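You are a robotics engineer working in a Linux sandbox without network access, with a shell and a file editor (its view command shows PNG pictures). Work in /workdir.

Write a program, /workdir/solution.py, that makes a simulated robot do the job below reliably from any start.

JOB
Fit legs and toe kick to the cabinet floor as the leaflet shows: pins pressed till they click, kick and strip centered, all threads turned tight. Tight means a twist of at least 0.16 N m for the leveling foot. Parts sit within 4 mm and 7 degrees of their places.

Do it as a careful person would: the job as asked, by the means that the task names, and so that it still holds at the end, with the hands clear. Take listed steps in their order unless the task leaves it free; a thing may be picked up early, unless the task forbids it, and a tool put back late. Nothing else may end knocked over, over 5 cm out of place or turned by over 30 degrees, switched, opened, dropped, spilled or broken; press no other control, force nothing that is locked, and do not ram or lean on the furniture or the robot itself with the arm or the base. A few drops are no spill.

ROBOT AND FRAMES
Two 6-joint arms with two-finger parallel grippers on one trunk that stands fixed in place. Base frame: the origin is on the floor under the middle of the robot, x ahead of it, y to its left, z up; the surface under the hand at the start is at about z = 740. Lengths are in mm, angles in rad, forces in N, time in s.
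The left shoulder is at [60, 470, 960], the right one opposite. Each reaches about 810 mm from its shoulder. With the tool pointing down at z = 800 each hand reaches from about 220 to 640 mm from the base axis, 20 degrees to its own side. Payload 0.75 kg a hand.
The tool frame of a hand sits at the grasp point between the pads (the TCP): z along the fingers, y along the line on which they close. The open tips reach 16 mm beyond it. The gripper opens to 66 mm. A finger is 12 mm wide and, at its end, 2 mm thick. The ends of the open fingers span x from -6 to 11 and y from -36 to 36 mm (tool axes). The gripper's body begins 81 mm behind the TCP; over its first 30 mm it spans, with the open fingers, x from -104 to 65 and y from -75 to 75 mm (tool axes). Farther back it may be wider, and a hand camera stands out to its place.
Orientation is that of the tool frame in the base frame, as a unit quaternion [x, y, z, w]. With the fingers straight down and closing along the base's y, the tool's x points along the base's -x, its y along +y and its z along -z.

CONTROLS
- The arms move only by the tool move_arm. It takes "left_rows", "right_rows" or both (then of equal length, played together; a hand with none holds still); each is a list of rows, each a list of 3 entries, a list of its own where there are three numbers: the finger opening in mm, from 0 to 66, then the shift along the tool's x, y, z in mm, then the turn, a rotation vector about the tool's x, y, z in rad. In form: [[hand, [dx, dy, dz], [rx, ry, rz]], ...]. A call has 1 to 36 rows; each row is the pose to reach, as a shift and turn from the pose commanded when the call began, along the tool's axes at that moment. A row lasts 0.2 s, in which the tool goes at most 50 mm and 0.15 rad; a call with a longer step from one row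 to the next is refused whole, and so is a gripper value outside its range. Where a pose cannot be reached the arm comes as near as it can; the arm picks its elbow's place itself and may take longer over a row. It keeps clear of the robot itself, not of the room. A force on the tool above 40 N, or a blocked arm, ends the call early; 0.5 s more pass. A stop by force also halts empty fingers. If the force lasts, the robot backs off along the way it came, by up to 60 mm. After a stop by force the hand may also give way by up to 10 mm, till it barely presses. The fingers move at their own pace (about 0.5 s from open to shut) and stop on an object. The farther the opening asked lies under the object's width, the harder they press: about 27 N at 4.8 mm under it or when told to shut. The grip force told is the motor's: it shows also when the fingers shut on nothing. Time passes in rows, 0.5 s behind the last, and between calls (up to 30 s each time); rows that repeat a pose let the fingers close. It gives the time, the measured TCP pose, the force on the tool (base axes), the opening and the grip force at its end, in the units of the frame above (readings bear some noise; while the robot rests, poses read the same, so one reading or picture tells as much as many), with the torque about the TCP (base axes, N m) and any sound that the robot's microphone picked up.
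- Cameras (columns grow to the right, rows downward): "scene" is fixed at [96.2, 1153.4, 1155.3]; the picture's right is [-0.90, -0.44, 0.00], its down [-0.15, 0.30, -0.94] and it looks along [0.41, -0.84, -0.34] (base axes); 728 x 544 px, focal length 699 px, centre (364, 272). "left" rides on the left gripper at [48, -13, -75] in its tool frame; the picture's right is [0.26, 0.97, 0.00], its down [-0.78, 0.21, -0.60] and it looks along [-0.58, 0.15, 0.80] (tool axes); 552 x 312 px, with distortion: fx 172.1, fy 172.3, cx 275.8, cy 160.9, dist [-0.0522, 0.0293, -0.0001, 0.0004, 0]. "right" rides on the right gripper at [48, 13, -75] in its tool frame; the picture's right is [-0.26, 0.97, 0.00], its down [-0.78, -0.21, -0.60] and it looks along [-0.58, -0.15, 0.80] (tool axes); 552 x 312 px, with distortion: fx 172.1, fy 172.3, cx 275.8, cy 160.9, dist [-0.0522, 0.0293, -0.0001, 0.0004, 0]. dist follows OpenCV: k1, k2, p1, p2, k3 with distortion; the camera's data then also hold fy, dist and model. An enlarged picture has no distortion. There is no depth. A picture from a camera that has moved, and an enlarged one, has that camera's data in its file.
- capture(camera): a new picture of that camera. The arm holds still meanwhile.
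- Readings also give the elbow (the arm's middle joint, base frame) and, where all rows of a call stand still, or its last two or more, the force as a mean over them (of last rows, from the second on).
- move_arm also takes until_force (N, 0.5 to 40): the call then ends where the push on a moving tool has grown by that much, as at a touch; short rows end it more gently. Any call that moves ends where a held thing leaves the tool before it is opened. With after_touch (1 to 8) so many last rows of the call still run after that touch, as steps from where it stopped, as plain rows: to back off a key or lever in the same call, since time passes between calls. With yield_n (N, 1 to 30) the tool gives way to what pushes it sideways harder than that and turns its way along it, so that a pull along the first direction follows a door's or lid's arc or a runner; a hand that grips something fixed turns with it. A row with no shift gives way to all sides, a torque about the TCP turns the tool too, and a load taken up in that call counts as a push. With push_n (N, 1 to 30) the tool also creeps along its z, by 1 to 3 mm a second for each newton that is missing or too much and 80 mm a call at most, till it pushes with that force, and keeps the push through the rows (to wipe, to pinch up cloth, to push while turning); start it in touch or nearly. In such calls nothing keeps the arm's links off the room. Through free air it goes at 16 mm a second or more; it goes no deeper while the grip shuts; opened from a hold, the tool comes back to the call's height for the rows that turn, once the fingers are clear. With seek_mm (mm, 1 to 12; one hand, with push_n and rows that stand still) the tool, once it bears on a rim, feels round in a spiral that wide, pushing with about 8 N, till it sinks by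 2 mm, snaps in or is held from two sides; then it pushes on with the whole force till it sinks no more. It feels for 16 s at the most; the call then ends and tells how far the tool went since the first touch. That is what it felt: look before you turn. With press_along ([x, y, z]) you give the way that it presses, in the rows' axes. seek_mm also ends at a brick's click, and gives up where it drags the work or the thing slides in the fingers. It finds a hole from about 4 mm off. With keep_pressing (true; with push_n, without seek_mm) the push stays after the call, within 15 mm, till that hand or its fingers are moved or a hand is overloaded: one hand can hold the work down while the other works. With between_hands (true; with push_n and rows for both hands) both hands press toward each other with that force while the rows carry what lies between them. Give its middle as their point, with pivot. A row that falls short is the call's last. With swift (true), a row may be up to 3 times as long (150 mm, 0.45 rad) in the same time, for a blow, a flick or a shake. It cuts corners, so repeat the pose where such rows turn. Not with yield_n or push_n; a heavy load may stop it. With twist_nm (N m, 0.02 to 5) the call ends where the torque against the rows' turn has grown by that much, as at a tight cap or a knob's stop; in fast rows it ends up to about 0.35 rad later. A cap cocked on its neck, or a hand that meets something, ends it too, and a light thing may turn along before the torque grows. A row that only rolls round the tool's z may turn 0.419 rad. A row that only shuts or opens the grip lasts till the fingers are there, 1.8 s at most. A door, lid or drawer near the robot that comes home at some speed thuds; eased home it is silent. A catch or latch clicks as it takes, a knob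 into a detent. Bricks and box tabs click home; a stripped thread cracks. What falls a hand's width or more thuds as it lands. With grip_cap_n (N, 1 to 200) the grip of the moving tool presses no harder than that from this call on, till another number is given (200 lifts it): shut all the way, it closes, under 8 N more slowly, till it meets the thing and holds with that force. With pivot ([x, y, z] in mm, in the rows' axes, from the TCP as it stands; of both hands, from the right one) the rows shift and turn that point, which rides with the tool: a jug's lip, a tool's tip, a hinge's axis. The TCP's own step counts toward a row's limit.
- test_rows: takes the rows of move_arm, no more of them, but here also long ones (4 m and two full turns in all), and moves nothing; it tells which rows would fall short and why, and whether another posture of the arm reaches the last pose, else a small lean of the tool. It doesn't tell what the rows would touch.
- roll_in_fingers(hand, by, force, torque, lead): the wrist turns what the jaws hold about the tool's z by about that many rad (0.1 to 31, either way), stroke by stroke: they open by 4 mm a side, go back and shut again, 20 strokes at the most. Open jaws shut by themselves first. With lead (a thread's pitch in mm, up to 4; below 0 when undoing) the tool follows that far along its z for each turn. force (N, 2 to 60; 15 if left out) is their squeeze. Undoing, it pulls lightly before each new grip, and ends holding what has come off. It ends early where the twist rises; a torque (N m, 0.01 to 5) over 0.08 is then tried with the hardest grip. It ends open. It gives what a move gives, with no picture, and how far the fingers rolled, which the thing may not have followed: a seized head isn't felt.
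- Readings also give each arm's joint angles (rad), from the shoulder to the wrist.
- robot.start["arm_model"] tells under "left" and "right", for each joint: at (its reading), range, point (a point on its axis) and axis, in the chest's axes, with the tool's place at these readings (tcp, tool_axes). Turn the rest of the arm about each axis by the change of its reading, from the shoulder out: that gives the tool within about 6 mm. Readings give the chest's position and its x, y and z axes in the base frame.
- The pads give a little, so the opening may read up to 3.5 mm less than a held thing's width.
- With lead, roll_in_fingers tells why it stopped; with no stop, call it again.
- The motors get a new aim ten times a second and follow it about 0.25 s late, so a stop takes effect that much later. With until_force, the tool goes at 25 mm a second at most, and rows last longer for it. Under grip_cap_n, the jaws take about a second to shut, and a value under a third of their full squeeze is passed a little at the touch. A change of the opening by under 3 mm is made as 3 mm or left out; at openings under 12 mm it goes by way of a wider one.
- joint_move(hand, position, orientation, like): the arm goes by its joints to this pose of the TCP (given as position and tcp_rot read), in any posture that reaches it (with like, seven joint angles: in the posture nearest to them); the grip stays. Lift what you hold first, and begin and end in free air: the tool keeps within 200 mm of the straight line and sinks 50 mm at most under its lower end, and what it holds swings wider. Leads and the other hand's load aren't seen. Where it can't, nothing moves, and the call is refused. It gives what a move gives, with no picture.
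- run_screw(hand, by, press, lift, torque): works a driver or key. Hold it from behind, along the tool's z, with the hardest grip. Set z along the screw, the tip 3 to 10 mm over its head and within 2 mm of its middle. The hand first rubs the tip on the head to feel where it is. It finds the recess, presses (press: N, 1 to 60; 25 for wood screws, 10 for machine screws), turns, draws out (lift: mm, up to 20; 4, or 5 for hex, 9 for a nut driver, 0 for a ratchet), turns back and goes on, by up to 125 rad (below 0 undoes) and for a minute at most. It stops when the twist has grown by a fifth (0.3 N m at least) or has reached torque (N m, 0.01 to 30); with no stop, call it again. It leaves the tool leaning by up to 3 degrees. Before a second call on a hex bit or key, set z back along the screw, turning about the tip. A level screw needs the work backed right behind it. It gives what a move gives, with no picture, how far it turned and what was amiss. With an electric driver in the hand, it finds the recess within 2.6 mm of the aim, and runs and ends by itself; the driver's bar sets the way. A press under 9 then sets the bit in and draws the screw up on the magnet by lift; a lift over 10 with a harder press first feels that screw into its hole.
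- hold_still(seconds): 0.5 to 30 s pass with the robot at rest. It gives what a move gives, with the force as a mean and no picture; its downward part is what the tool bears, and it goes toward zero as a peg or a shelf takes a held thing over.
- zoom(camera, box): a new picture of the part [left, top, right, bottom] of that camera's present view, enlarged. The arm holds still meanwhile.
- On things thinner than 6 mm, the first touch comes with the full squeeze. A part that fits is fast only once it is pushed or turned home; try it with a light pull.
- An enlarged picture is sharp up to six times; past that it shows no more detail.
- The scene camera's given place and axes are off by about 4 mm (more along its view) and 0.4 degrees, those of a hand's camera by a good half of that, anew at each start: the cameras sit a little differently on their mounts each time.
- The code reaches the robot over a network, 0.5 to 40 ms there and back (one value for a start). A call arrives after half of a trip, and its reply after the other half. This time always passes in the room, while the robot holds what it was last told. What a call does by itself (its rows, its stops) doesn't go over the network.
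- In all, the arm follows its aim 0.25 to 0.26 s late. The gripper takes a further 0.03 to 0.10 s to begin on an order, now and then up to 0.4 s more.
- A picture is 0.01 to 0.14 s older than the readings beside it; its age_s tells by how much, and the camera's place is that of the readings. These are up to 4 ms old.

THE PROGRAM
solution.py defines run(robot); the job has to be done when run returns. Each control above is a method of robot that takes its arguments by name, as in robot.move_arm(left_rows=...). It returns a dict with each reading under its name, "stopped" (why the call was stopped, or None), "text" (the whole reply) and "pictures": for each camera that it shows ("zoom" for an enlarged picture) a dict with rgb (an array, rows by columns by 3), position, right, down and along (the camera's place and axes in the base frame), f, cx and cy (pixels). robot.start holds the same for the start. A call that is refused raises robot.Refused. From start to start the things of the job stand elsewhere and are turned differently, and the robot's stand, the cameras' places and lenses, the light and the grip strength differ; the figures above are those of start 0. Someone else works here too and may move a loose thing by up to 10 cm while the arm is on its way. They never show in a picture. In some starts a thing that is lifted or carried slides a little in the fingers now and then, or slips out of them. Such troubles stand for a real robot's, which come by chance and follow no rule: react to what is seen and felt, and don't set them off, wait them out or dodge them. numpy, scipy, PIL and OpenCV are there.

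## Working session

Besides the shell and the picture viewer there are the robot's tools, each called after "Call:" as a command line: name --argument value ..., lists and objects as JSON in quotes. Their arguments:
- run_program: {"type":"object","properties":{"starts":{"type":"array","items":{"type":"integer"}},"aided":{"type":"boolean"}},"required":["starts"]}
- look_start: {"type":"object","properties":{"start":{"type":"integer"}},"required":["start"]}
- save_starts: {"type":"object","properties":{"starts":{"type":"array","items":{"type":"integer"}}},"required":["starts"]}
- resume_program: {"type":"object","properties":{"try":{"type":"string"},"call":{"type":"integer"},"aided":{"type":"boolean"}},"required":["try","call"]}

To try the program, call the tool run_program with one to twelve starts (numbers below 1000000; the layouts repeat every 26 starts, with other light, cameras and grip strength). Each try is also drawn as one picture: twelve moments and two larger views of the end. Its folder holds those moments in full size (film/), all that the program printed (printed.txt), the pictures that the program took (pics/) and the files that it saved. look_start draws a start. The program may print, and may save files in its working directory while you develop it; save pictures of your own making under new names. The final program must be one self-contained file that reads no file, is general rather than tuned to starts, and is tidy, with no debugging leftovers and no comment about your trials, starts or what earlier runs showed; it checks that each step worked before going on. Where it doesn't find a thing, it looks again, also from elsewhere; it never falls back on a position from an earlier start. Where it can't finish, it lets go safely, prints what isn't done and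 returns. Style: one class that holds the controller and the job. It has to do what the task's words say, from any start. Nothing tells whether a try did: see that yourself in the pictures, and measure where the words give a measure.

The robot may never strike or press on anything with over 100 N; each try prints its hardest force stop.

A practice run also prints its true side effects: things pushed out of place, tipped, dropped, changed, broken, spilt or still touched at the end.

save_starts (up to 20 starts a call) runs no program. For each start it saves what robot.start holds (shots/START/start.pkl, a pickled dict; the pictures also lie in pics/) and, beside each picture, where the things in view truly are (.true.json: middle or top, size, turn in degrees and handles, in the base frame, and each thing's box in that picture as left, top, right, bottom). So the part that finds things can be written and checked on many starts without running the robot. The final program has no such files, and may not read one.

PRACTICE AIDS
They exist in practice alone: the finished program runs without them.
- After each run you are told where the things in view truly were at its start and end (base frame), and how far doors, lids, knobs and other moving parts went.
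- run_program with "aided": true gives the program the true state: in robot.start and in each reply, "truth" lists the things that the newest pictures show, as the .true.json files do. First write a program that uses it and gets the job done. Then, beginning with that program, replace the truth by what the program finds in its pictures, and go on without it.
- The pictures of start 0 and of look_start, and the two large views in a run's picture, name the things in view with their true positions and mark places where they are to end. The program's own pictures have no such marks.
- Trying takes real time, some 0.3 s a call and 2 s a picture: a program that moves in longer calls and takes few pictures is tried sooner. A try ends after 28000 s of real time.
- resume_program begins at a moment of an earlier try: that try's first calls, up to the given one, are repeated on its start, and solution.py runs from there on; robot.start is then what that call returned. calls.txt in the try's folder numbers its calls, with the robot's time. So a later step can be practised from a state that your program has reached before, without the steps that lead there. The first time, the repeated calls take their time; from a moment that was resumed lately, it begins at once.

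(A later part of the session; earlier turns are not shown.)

```bash
cd /workdir && cat src/g_look.py src/h_plan.py
```

```text
    # ------------------------------------------------------------ looking

    def snap(self, hand, box):
        """An enlarged picture of a part of the hand camera's view."""
        arm = self.arms[hand]
        view = make_view(self.robot.zoom(camera=hand, box=[float(b) for b in box])['pictures']['zoom'])
        arm.read = view.given @ inv(arm.given_mount)
        arm.q = inverse(hand, arm.read)
        view.hand, view.q, view.width = hand, arm.q, int(round(arm.width))
        self.locate(view)
        return view

    def locate(self, view):
        """Give a view its camera pose, as far as the arm's errors are known by now."""
        view.tool = self.pose_at(view.hand, view.q)
        view.T = view.tool @ self.arms[view.hand].mount
        view.screens = [(fingers(view.width, 1.5), view.tool)]
        view.white = self.arms[view.hand].white

    def look(self, hand, points, margin=10.):
        """A picture enlarged around world points, with a margin in mm."""
        return self.snap(hand, box_around(self.arms[hand].lens, self.tool(hand) @ self.arms[hand].mount, points, margin))

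    def look_across(self, points, margin=10.):
        """A picture of the fixed camera, enlarged around world points."""
        box = box_around(self.scene, self.scene.T, points, margin)
        view = make_view(self.robot.zoom(camera='scene', box=box)['pictures']['zoom'])
        view.T = self.scene.T @ inv(self.scene.given) @ view.given
        view.screens = [(part, self.tool(hand)) for hand, arm in self.arms.items() for part in (fingers(int(arm.width), 1.5), BODY)]
        return view

    def align_scene(self):
        """Correct the fixed camera's pose by where it sees the panel."""
        view = self.look_across(apply(self.panel.T, part_points('panel')), 25)
        others = screens_of(t for t in self.things if t is not self.panel)
        shifts = square(24, 24, 3) @ view.T[:3, :3].T
        start = best_votes('panel', [self.panel.T], [view], shifts, 3, others)[0][1]
        found = fit(SHAPES['panel'], self.panel.T, spread(10, .6), [view], others, 6, start)
        if found.score > .35:
            self.scene.T = self.panel.T @ inv(found.T) @ self.scene.T

    def viewpoint(self, hand, aim, reach, R):
        """The tool pose with axes R from which aim shows just above the finger tips, reach away."""
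        sight = R @ unit([-.2, .08 * SIDE[hand], 1])
        return frame(aim - sight * reach - R @ self.arms[hand].mount[:3, 3], R)

    def overlook(self, hand, aim, reach=330., yaw=0., tilt=0., roll=0.):
        """Go to look down on a point, leaning more where the arm is short, and take a wide picture."""
        away = np.asarray(aim) - shoulder(hand)
        outward = np.cross(unit(away * [1, 1, 0]), EZ)
        for lean in np.array([0, 8, 16, 24, 32, 40, -10, -20]) * DEG:
            goal = self.viewpoint(hand, aim, reach, turn(outward * lean) @ pointing(yaw, tilt, roll))
            if self.joints_for(hand, goal) is not None and self.clearance(apply(goal, self.bulk(hand))) > 25:
                self.travel(hand, goal)
                size = self.arms[hand].lens.size
                return self.snap(hand, size[[0, 1, 0, 1]] * [.24, 0, .76, .52])
        return None

    # ------------------------------------------------------------ calibration

    def measure_fingers(self, hand):
        """Fix the camera's place on the hand by where it sees the finger tips."""
        arm = self.arms[hand]
        view = self.look(hand, apply(self.tool(hand), [[0, -36, 8], [0, 36, 8]]), 14)
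        view.T, view.screens = arm.given_mount, []
        model, prior = finger_tips(arm.width), spread(2.5, .2, lever=FINGER_TIP)
        tips = max((fit(model, frame(), prior, [view], blur=9, start=frame([x, y, 0]))
                    for x in (-2.5, 0, 2.5) for y in (-2.5, 0, 2.5)), key=lambda found: found.score)
        if tips.score > .6:
            arm.mount = arm.finger_mount = moved(arm.given_mount, FINGER_TIP - apply(tips.T, FINGER_TIP))
        return tips.score > .6

    def panel_guesses(self, view):
        """Poses of the panel that would explain a blue label in the view."""
        r, g, b = np.moveaxis(smoothed(view) + 1, 2, 0)
        blue = cv2.morphologyEx(((b > 1.15 * r) & (b > .95 * g)).astype(np.uint8), cv2.MORPH_CLOSE, np.ones((3, 3)))
        for contour in cv2.findContours(blue, cv2.RETR_EXTERNAL, cv2.CHAIN_APPROX_NONE)[0]:
            middle, size, angle = cv2.minAreaRect(on_plane(view, contour[:, 0], PANEL_TOP)[:, :2].astype(np.float32))
            if 95 < max(size) < 175 and 10 < min(size) < 34:
                for half in (0, PI):
                    R = turn(EZ * (angle * DEG + half + (size[0] < size[1]) * PI / 2))
                    yield frame([*middle, PANEL_TOP], R) @ frame([0, -62, 0])

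    def sight_panel(self, view):
        """Find the panel in a view however wrong the arm reads, and learn the arm's errors from it."""
        panel, loose = SHAPES['panel'], spread(40, 8)
        best = fit(panel, self.panel.T, loose, [view], blur=12) if self.panel else Record(score=0)
        for guess in self.panel_guesses(view):
            for tilt in np.array([(0, 0), (4, 0), (-4, 0), (0, 4), (0, -4), (5, 5), (-5, 5), (5, -5), (-5, -5)]) * DEG:
                if best.score < .62:
                    start = nudged(guess @ frame([0, 62, 0]), np.r_[0, 0, 0, tilt, 0]) @ frame([0, -62, 0])
                    best = max(best, fit(panel, start, loose, [view], blur=14), key=lambda found: found.score)
        if best.score < .55 or best.seen < 120:
            return False
        if self.panel is None:
            self.panel = Record(kind='panel', T=upright(best.T, PANEL_TOP), fitted=True)
            self.things.append(self.panel)
        noise = best.cov + spread(.5, .07, lever=view.T[:3, 3] - best.T[:3, 3])
        self.sightings.append((view.hand, view.q, inv(view.T) @ best.T, np.linalg.cholesky(np.linalg.inv(noise)).T))
        self.solve_errors()
        return True

    def solve_errors(self):
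        """The joint errors, camera turns and panel pose that best explain all sightings of the panel."""
        scale = np.r_[np.r_[2, 2, 2, 4, 4, 4, np.full(6, .5), np.full(6, .25), np.full(3, .25)] * DEG, .15, .15, .3]
        tips, panel = frame(FINGER_TIP), self.panel.T

        def unpack(x):
            for arm, part in zip(self.arms.values(), x[3:].reshape(2, -1) * scale):
                arm.error = part[:18]
                arm.mount = tips @ frame(part[21:], turn(part[18:21])) @ inv(tips) @ arm.finger_mount
            self.panel.T = nudged(panel, np.r_[x[:2], 0, 0, 0, x[2] * DEG])

        def misfit(x):
            unpack(x)
            return np.concatenate([x[3:]] + [
                weight @ gap(self.pose_at(hand, q) @ self.arms[hand].mount @ seen, self.panel.T)
                for hand, q, seen, weight in self.sightings])

        unpack(least_squares(misfit, np.zeros(3 + 2 * len(scale)), loss='soft_l1', f_scale=2., max_nfev=15).x)

    def calibrate(self, hand):
        """Look at the panel from several postures; returns the views."""
        side, views, good = SIDE[hand], [], 0
        for aim in ((430, 130), (380, 60), (380, 220), (480, 130), (330, 130), (430, -40), (430, 320)):
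            if self.panel is None:
                views.append(self.overlook(hand, [*aim, TABLE], 350, -.6 * side))
                if views[-1] and not self.sight_panel(views[-1]):
                    self.sight_panel(self.snap(hand, [0, 0, *self.arms[hand].lens.size]))
        if self.panel is None:
            raise Trouble('the panel was not found')
        for yaw, tilt, roll, reach in ((-50, 0, 0, 330), (5, 10, -22, 300), (-110, 18, 12, 300), (-165, -10, 20, 300),
                                       (-70, -15, 0, 300), (-30, 25, 15, 320), (-90, 5, -15, 330), (-10, 0, 0, 330)):
            if good < 5:
                aim = self.panel.T[:3, 3] + [15, 20 * side, 0]
                views.append(self.overlook(hand, aim, reach, yaw * DEG * side, tilt * DEG, roll * DEG * side))
                good += bool(views[-1]) and self.sight_panel(views[-1])
        if good < 3:
            raise Trouble('the %s hand could not be calibrated' % hand)
        return [view for view in views if view]

    def sweep(self, hand, spots):
        views = [self.overlook(hand, [*spot, TABLE]) for spot in spots]
        return [view for view in views if view]

    def survey(self):
        """Calibrate both arms, take pictures of the whole table and find the things on it."""
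        views = []
        self.things = [thing for thing in self.things if thing.kind in ('platform', 'panel')]
        self.park('right')
        for hand, spots in SWEEPS.items():
            for yaw, y in ((0, 420), (-1, 300), (-.5, 150)):
                self.overlook(hand, [400, y * SIDE[hand], TABLE], yaw=yaw * SIDE[hand])
                if self.measure_fingers(hand):
                    break
            self.set_fingers(hand, 0)
            own = self.calibrate(hand) + self.sweep(hand, spots)
            self.park(hand)
            self.arms[hand].white = table_colour(own, self.panel.T)
            views += own
        for view in views:
            self.locate(view)
        for kind in ('kick', 'strip', 'block'):
            bar = find_bar(kind, views, screens_of(self.things), TABLE + 6 * (kind == 'kick'))
            if bar.score > .45:
                self.things.append(bar)
                if kind == 'kick':
                    self.things.append(Record(kind='stand', T=moved(bar.T, -6 * EZ), fitted=False))
                    self.things.append(find_leaflet(views, bar.T[:3, 3], screens_of(self.things)))
        for kind in ('pin', 'socket', 'foot', 'clip', 'leg'):
            self.things += find_parts(kind, views, self.things, LOOKS[kind][0])
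        self.align_scene()

    def rediscover(self, thing, place):
        """Look for a part that is not where it was: around a place at first, then all over the table."""
        self.things = [other for other in self.things if other is not thing]
        kind, near = thing.kind, 'left' if place[1] > 0 else 'right'
        ghosts = [a for a in self.vacant if a.kind == kind and sum(norm(middle_of(a) - middle_of(b)) < 15 for b in self.vacant) > 1]
        views, best = [], Record(score=0.)
        rounds = [(near, place[:2] + np.array([(55, 0), (-55, 0)])),
                  (near, place[:2] + np.array([(130, 90), (130, -90), (-110, 90), (-110, -90)])),
                  *((hand, [*SWEEPS[hand], (430, 130), (310, 130)]) for hand in sorted(SIDE, key=near.__ne__))]
        for (hand, spots), enough in zip(rounds, (.55, .5, .5, .42)):
            self.park(OTHER[hand])
            self.arms[hand].opening = 0.
            views += self.sweep(hand, spots)
            if kind in BARS:
                found = (find_bar(kind, views, screens_of(self.things), level) for level in (TABLE, TABLE + 6, PANEL_TOP))
            else:
                found = (part for downs, panel in ((None, None), (DOWNS[kind], None), (DOWNS[kind], self.panel))
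                         for part in find_parts(kind, views, self.things + ghosts, 1, downs, panel))
            for part in found:
                best = max(best, part, key=lambda part: part.score)
                if best.score > .6:
                    break
            if best.score > enough:
                thing.T = best.T
                self.things.append(thing)
                return
        raise Trouble('a %s was not found' % kind)

    def follow_panel(self, hand):
        """Find the panel again, and move the parts that are fitted to it along."""
        arm, shape = self.arms[hand], SHAPES['panel']
        for aside, yaw in ((0, -50), (90, 0), (-90, -90)):
            view = self.overlook(hand, self.panel.T[:3, 3] + aside * EY, 350, yaw * DEG * SIDE[hand])
            if view is None:
                continue
            if arm.held:
                view.screens.append((SHAPES[arm.held.thing.kind], self.carried(hand)))
            poses = [self.panel.T @ frame(R=turn(EZ * a * DEG)) for a in range(-24, 25, 3)]
            fits = []
            for T in [self.panel.T, *(T for _, T in best_votes('panel', poses, [view], square(110, 110, 5), 5)[:3])]:
                parts = [(s, T @ inv(self.panel.T) @ P) for s, P in screens_of(self.fitted.values())]
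                fits.append(fit(shape, T, slide(8, 3), [view], parts, 8))
            found = max(fits, key=lambda found: found.score * min(found.seen, 150))
            if found.score > .5 and found.seen > 80:
                change = upright(found.T, PANEL_TOP) @ inv(self.panel.T)
                for thing in (self.panel, *self.fitted.values()):
                    thing.T = change @ thing.T
                return
        raise Trouble('the panel was not found again')

    # ------------------------------------------------------------ planning

    def hardness(self, hand, tools, rise=45.):
        """The strain of the arm at tool poses; infinite where it can't get there from rise above."""
        high, offset = tools.copy(), self.arms[hand].error[:6]
        high[..., 2, 3] += rise
        able = tools[..., 2, 2] < -.45
        for T in (high, tools):
            true = inverse(hand, T)
            q = true - offset
            able &= ((q > LOWEST_JOINTS + .02) & (q < HIGHEST_JOINTS - .02)).all(-1) & (true[..., 2] > LOWEST_JOINTS[2])
        return np.where(able, strain(q, tools), np.inf)

    def crowding(self, tool, opening, skip):
        """The price of little room for the hand at a pose."""
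        points = apply(tool, hand_points(2 * int(opening / 2)))
        near = np.linalg.norm(points - apply(tool, FINGER_TIP), axis=1) < opening / 2 + 25
        tips, body = self.clearance(points[near], skip), self.clearance(points[~near], skip)
        return over(5, tips, 4) + over(12, body, 4) if tips > 0 and body > 3 else np.inf

    def rests(self, thing, goal):
        """Poses, grouped by looks, in which a part can be set down at free places."""
        kind, s = thing.kind, SHAPES[thing.kind]
        if kind in BARS:
            return [twins(kind, self.panel.T @ LANES[kind])]
        spots = np.array([[x, y, TABLE] for x in range(275, 640, 25) for y in range(-300, 630, 25)], float)
        edge = distance(SHAPES['panel'], apply(inv(self.panel.T), spots + 9 * EZ) * [1, 1, 0] - 9 * EZ)
        local = abs(apply(inv(self.panel.T), spots)[:, :2])
        inside = (local < SHAPES['panel'].high[:2] - s.radius).all(1)
        spots[inside, 2] = PANEL_TOP
        room = np.min([distance(SHAPES[t.kind], apply(inv(t.T), spots + EZ * z)) for t in self.things
                       if t is not thing and t is not self.panel for z in (3, 14)], 0)
        room = np.where(inside, room, np.minimum(room, edge + 10))
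        need = norm((s.high - s.low)[:2]) / 2 + 26
        spots, room = spots[room > need], np.minimum(room[room > need], need + 40)
        reach = [np.linalg.norm(spots - shoulder(hand), axis=1) for hand in SIDE]
        chosen = []
        for far, count in ((np.maximum(*reach), 8), (np.linalg.norm(spots - middle_of(thing), axis=1) / 2, 4),
                           (np.linalg.norm(spots - goal[:3, 3], axis=1) / 2, 4)):
            chosen += list(np.argsort(far - room)[:count])
        down = DOWNS[kind][0]
        folds = (FOLDS.get(kind, 1) or 24) if down[2] < 0 else 1
        return [[resting(kind, down, spot, 2 * PI * (k / 24 + n / folds), spot[2]) for n in range(folds)]
                for spot in spots[np.unique(chosen)] for k in range(24 // folds)]

    def plan(self, thing, goals, rise, relay=True):
        """The first carry on the easiest way of a part to one of the goals, or None.

        Where one carry can't do it, the part is set down on the way and taken anew, maybe by the other hand.
        """
        kind = thing.kind
        sources = [(T, lean * DEG, twist * DEG) for T in twins(kind, thing.T)
                   for lean in LEANS.get(kind, [0]) for twist in TWISTS.get(kind, [0])]
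        places = [[T for T, _, _ in sources], goals] + (self.rests(thing, goals[0]) if relay else [])
        poses, first = np.concatenate(places), np.cumsum([0] + [len(place) for place in places])
        choices = [(hand, hold) for hand in SIDE for hold in holds(kind)]
        backs = np.array([inv(hold.T) for hold in holds(kind)])
        tools = poses[:, None] @ backs
        level = (kind in BARS) | (abs(tools[..., 2, 1]) < .2)
        tools[:first[1]] = np.array([swung(kind, *source) for source in sources]) @ backs
        cost = np.full((len(poses), 2, len(backs)), np.inf)
        p, h = np.nonzero(level & (tools[..., 2, 2] < -.45))
        for k, hand in enumerate(SIDE):
            cost[p, k, h] = self.hardness(hand, tools[p, h], np.where(p < first[1], 40, rise))
        cost = cost.reshape(len(poses), -1)
        cost[:first[1]] += [[over(abs(lean), 0, .12) + over(abs(twist), 0, .2) + bool(lean or twist)] for _, lean, twist in sources]
        cost[first[1]:first[2]] = 1.5 * cost[first[1]:first[2]] + [hold.price for _, hold in choices]
        cost[first[2]:] += [hold.price == SPARE for _, hold in choices]

        def opening(p, n, hold):
            misfit = abs(np.array(sources[p][1:])).sum() if n == 0 and kind != 'strip' else 0
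            return min(66., hold.width + (8 if n == 1 else 14) + 28 * misfit)

        least, checked = np.minimum.reduceat(cost, first[:-1]), set()
        while True:
            total, stops = cheapest_stops(least, 3.)
            stances = [(first[n] + cost[first[n]:first[n + 1], h].argmin(), n, h) for n, h in stops]
            if checked.issuperset(stances):
                break
            for p, n, h in set(stances) - checked:
                tool, room = tools[p, h % len(backs)], opening(p, n, choices[h][1])
                fouls = n == 0 and play(kind, inv(tool) @ poses[p], room) < 0
                cost[p, h] += np.inf if fouls else self.crowding(tool, room, [thing])
                least[n, h] = cost[first[n]:first[n + 1], h].min()
            checked.update(stances)
        if not stances:
            return None
        (p, _, h), (end, _, _) = stances[:2]
        hand, hold = choices[h]
        return Record(cost=total, thing=thing, hand=hand, hold=hold, source=poses[p], opening=opening(p, 0, hold),
                      stance=inv(poses[p]) @ tools[p, h % len(backs)], goal=poses[end], way=end - first[1],
                      last=len(stances) == 2)

    def easiest(self, tools, opening, skip=()):
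        """The hand and the pose, out of some tool poses, that are the easiest."""
        best = np.inf, None, None
        for hand in SIDE:
            cost = self.hardness(hand, np.array(tools))
            for k in np.argsort(cost):
                if cost[k] < best[0]:
                    best = min(best, (cost[k] + self.crowding(tools[k], opening, skip), hand, tools[k]), key=lambda b: b[0])
        if best[1] is None:
            raise Trouble('no hand reaches the place')
        return best[1:]
```

```bash
cd /workdir && cat src/i_pick.py
```

```text
    # ------------------------------------------------------------ fine motion

    def glide(self, hand, path, pace=.3, load=0., **options):
        """Follow a joint path with the aim led by what sag and friction hold back, and by load at its end."""
        lead = self.lead(hand, path[-1], np.clip((path[-1] - path[0]) / (.5 * PLAY), -1, 1))
        return self.follow(hand, [*(q + lead for q in path), path[-1] + lead + load], pace, **options)

    def slide_to(self, hand, goal, pace=.3, load=0., start=None):
        """Move the tool straight to a pose."""
        path = self.line(hand, self.tool(hand) if start is None else start, goal)
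        if path is None:
            raise Trouble('the %s hand cannot reach its aim' % hand)
        first = self.arms[hand].q if start is None else self.joints_for(hand, start, .1)
        if not self.glide(hand, [first, *path], pace, load):
            raise Trouble('the %s hand met something' % hand)
        return path[-1] - self.arms[hand].q

    def trace(self, hand, poses, pace, load=0., **options):
        """Go through close-set tool poses under a steady load; tells whether nothing stopped the hand."""
        path = [self.joints_for(hand, T, .1) for T in poses]
        if any(q is None for q in path):
            raise Trouble('the %s hand cannot reach its aim' % hand)
        lead = [self.lead(hand, q, np.clip((q - p) / PLAY, -1, 1)) for p, q in zip(path, path[1:])]
        return self.follow(hand, [q + ahead + load for q, ahead in zip(path, lead[:1] + lead)], pace, **options)

    def way_up(self, hand, T, height):
        """Joint path from T straight up or, where the arm is too short for that, back along the fingers."""
        paths = [self.line(hand, T, moved(T, way * height / way[2])) for way in (EZ, T[:3, 2])]
        return max(filter(None, paths), key=lambda path: min(path[-1][2], .4), default=None) or self.raised(hand, T, T[2, 3] + height)

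    def lower(self, hand, goal, lift=15., pace=.4):
        """Come down on a pose from lift above it, every joint moving, so that friction acts the same each time."""
        arm = self.arms[hand]
        q, up = self.joints_for(hand, goal, .08), self.way_up(hand, goal, lift)
        if q is None or up is None:
            raise Trouble('the %s hand cannot reach its aim' % hand)
        way = np.where(abs(q - up[-1]) < 2.5 * PLAY, 2.5 * PLAY * np.where(q - up[-1] < -.004, -1, 1), q - up[-1])
        back, lead = self.lead(hand, q, np.sign(q - way - arm.q)), self.lead(hand, q, np.sign(way))
        if not self.follow(hand, [arm.q + back, q - way + back, q - way + lead, q + lead], pace):
            raise Trouble('the %s hand met something' % hand)
        return q - arm.q

    def learn(self, hand, short, share=1.):
        arm = self.arms[hand]
        arm.trim = np.clip(arm.trim + share * short, -.07, .07)

    def load(self, hand, force, point):
        """How far the joints' aims must lie ahead to press with force at a world point."""
        _, axes, pivots = chain(hand, self.arms[hand].q)
        return np.cross(axes, (point - pivots) / 1000) @ force / STIFFNESS

    def settle(self, hand, goal, point=FINGER_TIP, sideways=1., upright=1.5, tries=4):
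        """Bring a point of the tool to where it belongs at goal, learning what the soft joints leave undone."""
        arm = self.arms[hand]
        free = max(arm.force[2], 4)
        for attempt in range(tries):
            short = self.lower(hand, goal) if attempt or self.tool(hand)[2, 3] < goal[2, 3] + 12 else self.slide_to(hand, goal, .4)
            miss = apply(goal, point) - apply(self.tool(hand), point)
            if arm.force[2] > free + 8 and miss[2] < 0:
                break
            self.learn(hand, short, .8 if attempt < 2 else .5)
            if norm(miss[:2]) < sideways and abs(miss[2]) < upright:
                break
        return miss

    def hover(self, hand, goal, skip=()):
        """Travel to above a pose and come down on it."""
        above = moved(goal, EZ * 15)
        self.travel(hand, above if self.joints_for(hand, above, .06) is not None else goal, skip)
        self.learn(hand, self.lower(hand, goal, pace=.5))

    def rise(self, hand, height, pace=.5):
        arm, level = self.arms[hand], self.tool(hand)[2, 3] + height
        for _ in range(2):
            path = self.way_up(hand, self.tool(hand), max(level - self.tool(hand)[2, 3], 1))
            if path and self.glide(hand, [arm.q, *path], pace):
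                return
            if arm.held and not self.grips(hand):
                raise Trouble('the %s has left the fingers' % arm.held.thing.kind)
        raise Trouble('the %s hand cannot rise' % hand)

    # ------------------------------------------------------------ picking

    def nearby(self, place, skip=()):
        """Screens of the things around a place."""
        skip = (*skip, *(arm.held.thing for arm in self.arms.values() if arm.held))
        return screens_of([t for t in self.things if not any(t is other for other in skip)
                           and distance(SHAPES[t.kind], apply(inv(t.T), [place]))[0] < 110])

    def sight(self, hand, thing, T):
        """Look closely at a resting thing that should be at T."""
        s, tip = SHAPES[thing.kind], apply(self.tool(hand), FINGER_TIP)
        points = apply(T, part_points(thing.kind))
        view = self.look(hand, points[np.linalg.norm(points - tip, axis=1) < 260], 14)
        prior = spread([5, 5, 1.5], [.7, .7, 5], lever=apply(T, s.middle) - T[:3, 3])
        return fit(s, T, prior, [view], self.nearby(T[:3, 3], [thing]), view.f / 35)

    def sight_held(self, hand, view=None):
        """Measure how the part lies in the fingers, searching wider where it seems to have slid."""
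        arm, held = self.arms[hand], self.arms[hand].held
        s, points = SHAPES[held.thing.kind], apply(held.T, part_points(held.thing.kind))
        if not self.grips(hand):
            raise Trouble('the %s has left the fingers' % held.thing.kind)

        def measure(view, T):
            own = Record(**{**vars(view), 'T': arm.mount, 'screens': [(fingers(view.width, .7), frame())]})
            return fit(s, T, spread([2, .5, 2], [.8, 3, .8], lever=held.hold.pinch - T[:3, 3]), [own], (), view.f / 60)

        near = apply(self.tool(hand), points[np.linalg.norm(points, axis=1) < 130])
        found = measure(view or self.look(hand, near, 8), held.T)
        if found.score < max(.55, .8 * held.score):
            view, pinch = self.look(hand, near, 25), frame(held.hold.pinch)
            down = -self.tool(hand)[2, :3] * [1, 0, 1]
            found = max((measure(view, pinch @ frame(down * fall + x * EX, turn(EY * a * DEG)) @ inv(pinch) @ held.T)
                         for fall in range(0, 26, 5) for x, a in ((0, 0), (-5, 0), (5, 0), (0, -10), (0, 10))),
                        key=lambda found: found.score)
        if found.score < (.35 if held.thing.kind == 'leg' else .42):
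            raise Trouble('the %s does not lie in the fingers as it should' % held.thing.kind)
        held.T, held.score = found.T, found.score
        if (apply(held.T, held.hold.point) - held.hold.pinch)[2] > 11:
            raise Trouble('the %s has slid in the fingers' % held.thing.kind)

    def pick(self, move):
        """Take a part with the planned hold; tells whether it was where it was thought to be."""
        hand, hold, thing = move.hand, move.hold, move.thing
        arm, tool = self.arms[hand], move.source @ move.stance
        self.park(OTHER[hand])
        arm.opening = min(66., move.opening + 12)
        top = apply(move.source, part_points(thing.kind))[:, 2].max()
        self.hover(hand, moved(tool, EZ * max(top + 18 - apply(tool, FINGER_TIP)[2], 35)))
        found = self.sight(hand, thing, move.source)
        if not credible(thing.kind, found):
            self.vacant.append(Record(kind=thing.kind, T=thing.T))
            self.rediscover(thing, middle_of(thing))
            return False
        thing.T = found.T
        arm.opening = move.opening
        self.settle(hand, found.T @ move.stance, hold.pinch, 1.5, 2., 3)
        grip = inv(self.tool(hand)) @ found.T @ move.stance @ hold.T
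        grip[1, 3] -= apply(grip, hold.point)[1]
        arm.held = Record(thing=thing, hold=hold, T=grip, score=0., source=found.T)
        for _ in range(3):
            self.set_fingers(hand, 0, grip_cap_n=200)
            if self.grips(hand):
                self.rise(hand, 30, .35)
                self.sight_held(hand)
                return True
            self.set_fingers(hand, move.opening)
        arm.held = None
        self.rise(hand, max(top + 18 - apply(tool, FINGER_TIP)[2], 35))
        return False
```

```bash
cd /workdir && cat src/j_place.py src/k_screw.py
```

```text
    # ------------------------------------------------------------ placing

    def carried(self, hand):
        """Where the held part is."""
        return self.tool(hand) @ self.arms[hand].held.T

    def lookout(self, hand, target, above, focus):
        """A tool pose near above from which the target shows well around focus, past the held part."""
        arm, s = self.arms[hand], SHAPES[target.kind]
        points, others, best = self.bulk(hand), self.nearby(focus, [target]), (-1, None)
        for up, out, count in ((0, 0, 1), (5, 25, 6), (10, 50, 8), (45, 50, 8)):
            for angle in np.arange(count) * 2 * PI / count:
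                T = moved(above, [out * np.cos(angle), out * np.sin(angle), up])
                if self.joints_for(hand, moved(T, EZ * 15)) is None or self.clearance(apply(T, points)) < 6:
                    continue
                view = Record(T=T @ arm.mount, f=arm.lens.f * 3, centre=arm.lens.centre * 3, size=arm.lens.size * 3,
                              screens=[(fingers(int(arm.width), 1.5), T), (SHAPES[arm.held.thing.kind], T @ arm.held.T)])
                P, _, weight = visible_edges(view, s, target.T, others)
                worth = weight @ np.exp(-(np.linalg.norm(P - focus, axis=1) / 45) ** 2) * (1 - out / 250 - up / 200)
                best = max(best, (worth, T), key=lambda pair: pair[0])
        return above if best[1] is None else best[1]

    def sight_target(self, hand, target, focus):
        """Measure the held part and the thing that it goes to in one picture; None where that isn't seen."""
        held = self.arms[hand].held
        radius = 150 if held.thing.kind in BARS else 50
        own = apply(self.carried(hand), part_points(held.thing.kind))
        own = own[np.linalg.norm(own - self.tool(hand)[:3, 3], axis=1) < 110]
        theirs = apply(target.T, part_points(target.kind))
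        view = self.look(hand, np.vstack([own, focus, theirs[np.linalg.norm(theirs - focus, axis=1) < radius]]), 6)
        self.sight_held(hand, view)
        screens = [(SHAPES[held.thing.kind], self.carried(hand)), *self.nearby(focus, [target])]
        lean = 1. if target.kind in ('leg', 'clip', 'kick') else .25
        prior = spread([2.5, 2.5, .7], [lean, lean, 1.2], lever=focus - target.T[:3, 3])
        found = max((fit(SHAPES[target.kind], target.T, prior, [view], screens, view.f / k) for k in (45, 110)),
                    key=lambda found: found.score)
        return found.T if found.score > .45 else None

    def aim(self, hand, target, place, above, focus):
        """Find the target from near above, a pose of the held part; all are given in the panel's frame.

        Returns where the panel is, going by the target, whose own place on it is place.
        """
        for _ in range(3):
            spot = apply(self.panel.T, focus)
            self.hover(hand, self.lookout(hand, target, self.panel.T @ above @ inv(self.arms[hand].held.T), spot))
            T = self.sight_target(hand, target, spot)
            if T is not None:
                return T @ inv(place)
            self.follow_panel(hand)
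        raise Trouble('the %s was not seen where it should be' % target.kind)

    def sight_across(self, hand, target, T, nose):
        """Correct how the held part lies to the target, which is at T, by the fixed camera's side view."""
        arm = self.arms[hand]
        held, now = arm.held, self.carried(hand)
        own, theirs, point = SHAPES[held.thing.kind], SHAPES[target.kind], apply(now, nose)
        points = np.vstack([apply(now, part_points(held.thing.kind)), apply(T, part_points(target.kind))])
        view = self.look_across(points[np.linalg.norm(points - point, axis=1) < 110], 12)
        others = screens_of(t for t in self.things if t is not target and t is not held.thing)
        found = fit(theirs, T, spread(3, .2, lever=point - T[:3, 3]), [view], others + [(own, now)], 12)
        if found.score < .55 or found.seen < 40:
            return
        view.T = T @ inv(found.T) @ view.T
        ray = aligning(EZ, point - apply(self.tool(hand), arm.mount[:3, 3]))
        prior = spread([.6, .6, 1.6], .35, ray, point - now[:3, 3])
        found = fit(own, now, prior, [view], others + [(theirs, T)], 7)
        if found.score > .55:
            held.T = inv(self.tool(hand)) @ found.T

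    def peck(self, hand, seat, entry, nose, aside):
        """Try once to dip the held part's nose into its opening, which it meets entry above its seat."""
        back = inv(self.arms[hand].held.T)
        touch, dip = (moved(seat, aside + seat[:3, 2] * (entry - depth)) @ back for depth in (2, 6))
        self.lower(hand, touch, 17, .3)
        miss = apply(touch @ inv(back), nose) - apply(self.carried(hand), nose)
        self.slide_to(hand, dip, .2, start=touch)
        height = (apply(self.carried(hand), nose) - apply(seat, nose)) @ seat[:3, 2]
        if height < entry - 3:
            return True
        self.rise(hand, 8, .3)
        self.learn(hand, inverse(hand, moved(touch, miss * [1, 1, 0])) - inverse(hand, touch), .5)
        return False

    def enter(self, hand, target, place, way):
        """Bring the held part into its opening and down to place, in the panel's frame; returns that seat."""
        held, nose, entry = self.arms[hand].held, EZ * way.nose, way.entry
        level, slack = THREAD_TRAVEL * (held.thing.kind == 'foot'), 7.5 if held.thing.kind == 'pin' else 4.5
        base = inv(self.panel.T) @ target.T
        for attempt in range(4):
            panel = self.aim(hand, target, base, moved(place, EZ * (entry + 20)), apply(place, nose + EZ * entry))
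            seat = panel @ place
            self.travel(hand, moved(seat, EZ * (entry + 20)) @ inv(held.T))
            self.settle(hand, moved(seat, EZ * (entry + 5)) @ inv(held.T), apply(held.T, nose), .9, 2.5, 2)
            if attempt % 2 == 0:
                self.sight_across(hand, target, panel @ base, nose)
            for k in range(4):
                aside = turn(EZ * (attempt + k * 2 * PI / 3)) @ EX * (.6 * (attempt + 1) if k else 0)
                if self.peck(hand, seat, entry, nose, aside):
                    if (entry < 20 or self.sink(hand, seat, entry - 13, 2) < 4) and self.sink(hand, seat, level, way.force) < slack:
                        return seat
                    self.rise(hand, entry + 5 - (inv(seat) @ self.carried(hand))[2, 3], .3)
        raise Trouble('the %s did not go in' % held.thing.kind)

    def hook(self, hand, target, place, way):
        """Hook the held bar into what takes it and press it down to place, in the panel's frame; returns that seat."""
        held, entry = self.arms[hand].held, way.entry
        kind, base = held.thing.kind, inv(self.panel.T) @ target.T
        for attempt in range(4):
            seat = self.aim(hand, target, base, moved(place, EZ * (entry + 25)), place[:3, 3]) @ place
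            wide = (1, 1.5, .6, 1.2)[attempt]

            def tool_at(lean, aside, height):
                return seat @ hooked(kind, lean, aside, height) @ inv(held.T)

            def height():
                return apply(inv(seat) @ self.carried(hand), BARS[kind].edge)[2]

            self.hover(hand, tool_at(1, wide, entry + 20))
            self.settle(hand, tool_at(1, wide, entry + 7), apply(held.T, BARS[kind].edge), 1., 2.5, 2)
            down = self.load(hand, -3 * EZ, seat[:3, 3] + entry * EZ)
            self.slide_to(hand, tool_at(1, wide, entry - 3), .15, down)
            touch = height()
            over = self.load(hand, -2 * np.sign(BARS[kind].aside) * seat[:3, 1], seat[:3, 3] + entry * EZ)
            if (self.trace(hand, [tool_at(1, aside, entry - 3) for aside in (wide, 0, -.5)], .08, down + over)
                    and self.trace(hand, [tool_at(k / 4, -.5, entry - 8 + 1.25 * k) for k in range(4, -1, -1)], .2, down + over)
                    and touch - height() > 3.5):
                self.shift(hand, seat, max(height() - 3, 3))
                self.sink(hand, seat, 0, way.force)
                if touch - height() > entry - 7:
                    return seat
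            self.rise(hand, entry + 15 - height(), .3)
        raise Trouble('the %s did not go in' % kind)

    def sink(self, hand, seat, level, force):
        """Take the held part down to a level above its seat and press on it; returns how far it stays above that."""
        held, up = self.arms[hand].held, seat[:3, 2]
        now = self.carried(hand)
        self.slide_to(hand, moved(now, up * (level - (now - seat)[:3, 3] @ up)) @ inv(held.T), .25,
                      self.load(hand, -force * up, apply(self.tool(hand), held.hold.pinch)))
        return (self.carried(hand) - seat)[:3, 3] @ up - level

    def relax(self, hand):
        """Stop pressing, without moving."""
        arm = self.arms[hand]
        self.follow(hand, [arm.q + self.lead(hand, arm.q)], .4)

    def release(self, hand, slack=10.):
        arm = self.arms[hand]
        self.relax(hand)
        thing = arm.held.thing
        thing.T = self.carried(hand)
        self.set_fingers(hand, max(arm.width, arm.held.hold.width) + slack)
        arm.held = None
        top = apply(thing.T, part_points(thing.kind))[:, 2].max()
        self.rise(hand, max(30, top + 14 - apply(self.tool(hand), FINGER_TIP)[2]))

    def put_down(self, hand, goal):
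        """Set the held part down on a free place."""
        held = self.arms[hand].held
        self.hover(hand, moved(goal, EZ * 14) @ inv(held.T))
        self.slide_to(hand, goal @ inv(held.T), .2, self.load(hand, -4 * EZ, goal[:3, 3]))
        self.release(hand, 14)
        held.thing.T = moved(goal, (held.thing.T - goal)[:3, 3] * [1, 1, 0])

    def lay_aside(self, hand):
        """Set the held part down on a free place that is easy to get to, or else on what lies under it."""
        arm, thing, now = self.arms[hand], self.arms[hand].held.thing, self.carried(hand)
        rests = [T for group in self.rests(thing, now) for T in group]
        poses = np.array([twin for T in rests for twin in (twins(thing.kind, T) if thing.kind == 'pin' else [T])])
        tools = poses @ inv(arm.held.T)
        cost = self.hardness(hand, tools) + np.linalg.norm(tools - self.tool(hand), axis=(1, 2)) / 150 + 20 * abs(tools[:, 2, 1])
        for k in np.argsort(cost)[:60]:
            if cost[k] + self.crowding(tools[k], arm.width + 14, [thing]) < np.inf:
                if self.route(hand, moved(tools[k], EZ * 29)):
                    return self.put_down(hand, poses[k])
        self.send(hand, [moved(arm.command, -EZ * 10 * k) for k in range(1, 30)], until_force=10)
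        self.release(hand)

    # ------------------------------------------------------------ checking and finishing

    def confirm(self, hand, thing, seat):
        """Check by sight that a part stands at its seat, looking from the side if need be."""
        for yaw, limit in ((None, 3.5), (-1., 3.5), (0., 5.)):
            if yaw is not None:
                self.overlook(hand, apply(seat, SHAPES[thing.kind].middle), 210, yaw * SIDE[hand])
            found = self.sight(hand, thing, seat)
            if found.score > .5 and min(norm(gap(found.T, T)[:3]) for T in (seat, thing.T)) < limit:
                return
        raise Trouble('the %s is not at its place' % thing.kind)

    def push(self, hand, tool, point):
        """Press down at a tool pose, harder and harder, till the pin at a point clicks."""
        clicks = self.clicks
        for force in (13, 19, 25, 31):
            path = [self.arms[hand].q, self.joints_for(hand, tool, .1)]
            if not self.glide(hand, path, .2, self.load(hand, -force * EZ, point)) or self.clicks > clicks:
                break

    def press(self, pin, seat):
        """Press on a pin's head with the shut fingers; tells whether it clicked."""
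        top, clicks = apply(seat, 14 * EZ), self.clicks
        hand, tool = self.easiest([frame(top, pointing(yaw, roll=roll)) @ frame(-FINGER_TIP)
                                   for yaw in np.arange(12) * PI / 6 for roll in (0, .2, .4)], 0, [pin])
        self.park(OTHER[hand])
        self.arms[hand].opening = 0.
        self.hover(hand, moved(tool, EZ * 30))
        found = self.sight(hand, pin, moved(seat, 3 * EZ))
        if found.score < .5:
            return False
        tool = moved(tool, (apply(found.T, 14 * EZ) - top) * [1, 1, 0])
        self.settle(hand, moved(tool, EZ * 11), tries=2)
        self.push(hand, tool, top)
        self.rise(hand, 30)
        if self.clicks == clicks:
            raise Trouble('a pin did not click')
        return True

    def sight_bar(self, bar):
        """Measure where a seated bar lies on the panel; tells whether it was seen there."""
        s, place, seen = SHAPES[bar.kind], inv(self.panel.T) @ bar.T, False
        others = screens_of(t for t in self.fitted.values() if t is not bar)
        leans = [frame([0, y, 0], turn(-EX * a * DEG)) for y, a in (((0, 0), (1, 3), (2, 6), (0, -3)) if bar.kind == 'kick'
                                                                    else ((0, 0), (3, 1), (6, 2), (-3, -1)))]
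        for end, yaw in ((-1, 0.), (1, 0.), (-1, -.6), (1, -.6)):
            aim = apply(self.panel.T, [165 * end, 70, 80])
            hand = 'left' if aim[1] > 0 else 'right'
            self.park(OTHER[hand])
            self.arms[hand].opening = 0.
            view = self.overlook(hand, aim, 260, yaw * SIDE[hand])
            if view is None:
                continue
            panel = fit(SHAPES['panel'], self.panel.T, spread([4, 4, 1], .4), [view],
                        others + [(s, bar.T @ lean) for lean in leans], 8)
            prior = spread([.3, 1.5, 1], [2.5, .15, .3], panel.T[:3, :3])
            found = max((fit(s, panel.T @ place @ lean, prior, [view], others, 4) for lean in leans), key=lambda f: f.score)
            if min(panel.score, found.score) > .5:
                length, seen = end_of(view, bar.kind, found.T, end), True
                if length:
                    bar.T = self.panel.T @ inv(panel.T) @ found.T @ frame([end * (length - s.high[0]), 0, 0])
                    break
        return seen

    def centre(self, bar):
        """Bring a seated bar to the middle, and the strip also over its place; tells whether it was in its seat."""
        seat = self.panel.T @ FITS[bar.kind].seats[0]
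        for attempt in range(6):
            if not self.sight_bar(bar):
                return False
            along, out, _ = (inv(seat) @ bar.T)[:3, 3]
            if abs(along) < 1.3 + .3 * attempt and (bar.kind == 'kick' or abs(out) < 2 or attempt > 1):
                return True
            move = self.plan(bar, twins(bar.kind, seat), 20, False)
            if move is None:
                break
            hand, hold, arm = move.hand, move.hold, self.arms[move.hand]
            tool = move.source @ move.stance
            self.park(OTHER[hand])
            arm.opening = hold.width + 18
            self.hover(hand, moved(tool, EZ * 45))
            self.settle(hand, tool, hold.pinch, 1., 1.5, 3)
            arm.held = Record(thing=bar, hold=hold, T=inv(self.tool(hand)) @ bar.T, score=0., source=bar.T)
            self.set_fingers(hand, 0, grip_cap_n=200)
            self.shift(hand, seat @ frame(-1.5 * EY), 3)
            self.sink(hand, seat, 0, 3)
            self.release(hand)
            bar.T = seat
        raise Trouble('the %s could not be centred' % bar.kind)

    def shift(self, hand, seat, level):
        """Bring the held bar to the middle of its seat, at a level above it."""
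        goal = seat @ frame(EZ * level)
        for _ in range(3):
            short = self.slide_to(hand, goal @ inv(self.arms[hand].held.T), .15)
            if abs((goal - self.carried(hand))[:3, 3] @ seat[:3, 0]) < .6:
                break
            self.learn(hand, short, .7)

    # ------------------------------------------------------------ screwing

    def stroke_for(self, foot):
        """The hand and the tool poses, in the foot's frame, of the best clockwise stroke around a foot."""
        best = -np.inf, None, None
        for hold in holds('foot'):
            lean = angle_between(hold.T[2, :3], -EZ)
            if lean < .65:
                tools = np.array([frame(R=turn(-EZ * a * DEG)) @ inv(hold.T) for a in range(0, 720, 10)])
                for hand in SIDE:
                    world = frame(foot.T[:3, 3]) @ tools
                    extra = self.hardness(hand, world, 25) - over(lean, 0, .5)
                    smooth = abs(np.diff(inverse(hand, world), axis=0)).max(1) < .5
                    runs = ''.join('x' if ok else ' ' for ok in (extra[1:] < 4) & (extra[:-1] < 4) & smooth)
                    run = max(runs.split() or [''], key=len)
                    worth = min(len(run), 16) - 8 * lean
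                    if len(run) > 3 and worth > best[0]:
                        best = worth, hand, tools[runs.index(run):][:len(run) + 1]
        if best[1] is None:
            raise Trouble('no hand can turn the foot')
        return best[1:]

    def twist(self, hand):
        """The torque with which the hand turns clockwise about the vertical."""
        axis = self.tool(hand)[:3, 2]
        return self.arms[hand].torque @ axis / axis[2]

    def straddle(self, hand, foot, stance):
        """Bring the open fingers around a foot; tells whether it was seen on its leg."""
        self.arms[hand].opening = 62.
        self.hover(hand, frame(foot.T[:3, 3] + 35 * EZ) @ stance)
        found = self.sight(hand, foot, foot.T)
        if credible('foot', found):
            foot.T[:2, 3] = found.T[:2, 3]
            self.settle(hand, frame(foot.T[:3, 3]) @ stance)
        return credible('foot', found)

    def clutch(self, hand):
        """Take the foot with a grip that slips before the thread can suffer."""
        self.set_fingers(hand, 0, grip_cap_n=CLUTCH)
        if not 39 < self.arms[hand].width < 49:
            raise Trouble('the fingers missed the foot')

    def spin(self, hand, foot, stroke, start, floor):
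        """Turn a foot stroke by stroke till it resists; the open hand begins and ends at the pose numbered start."""
        at, turns, free = start, 0., True
        while free and turns < 3.5:
            poses = frame(foot.T[:3, 3]) @ stroke
            if at and not self.trace(hand, poses[at::-1], 3.3, swift=True):
                raise Trouble('the %s hand met something' % hand)
            self.clutch(hand)
            for part in np.array_split(np.arange(1, len(poses)), np.ceil((len(poses) - 1) / 14)):
                free = self.trace(hand, poses[part[0] - 1:part[-1] + 1], 3., swift=True, twist_nm=TIGHT)
                free &= self.twist(hand) < .6 * TIGHT
                turns += len(part) / 36
                foot.T[2, 3] = max(foot.T[2, 3] - .85 * THREAD_PITCH * len(part) / 36, floor)
                if not free:
                    break
            self.set_fingers(hand, 62)
            at = int(np.argmin([norm(gap(T, self.tool(hand))[3:]) for T in poses]))
        if at != start:
            self.trace(hand, poses[np.linspace(at, start, abs(at - start) + 1).round().astype(int)], 2., swift=True)

    def wring(self, hand, foot):
        """Turn a foot on by a few degrees at a time; tells whether it resists as a tight one does."""
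        self.clutch(hand)
        start = moved(self.tool(hand), -foot.T[:3, 3])
        for degrees in (3, 7, 11, 15, 20, 25, 30, 35, 40):
            self.slide_to(hand, frame(foot.T[:3, 3], turn(-EZ * degrees * DEG)) @ start)
            twist = self.twist(hand)
            if twist > 1.4 * TIGHT:
                break
        self.set_fingers(hand, 62)
        return twist > TIGHT

    def tighten(self, foot, seat):
        """Screw a foot down and make sure that it is tight; tells whether the foot was on its leg."""
        hand, stroke = self.stroke_for(foot)
        stroke, start = frame(-EZ) @ stroke @ frame(5 * EZ), max(len(stroke) // 2 - 2, 0)
        self.park(OTHER[hand])
        for _ in range(4):
            if not self.straddle(hand, foot, stroke[start]):
                return False
            self.spin(hand, foot, stroke, start, seat[2, 3])
            self.rise(hand, 35)
            if not self.straddle(hand, foot, stroke[start]):
                return False
            tight = self.wring(hand, foot)
            self.rise(hand, 35)
            if tight:
                return True
        raise Trouble('a foot did not get tight')
```

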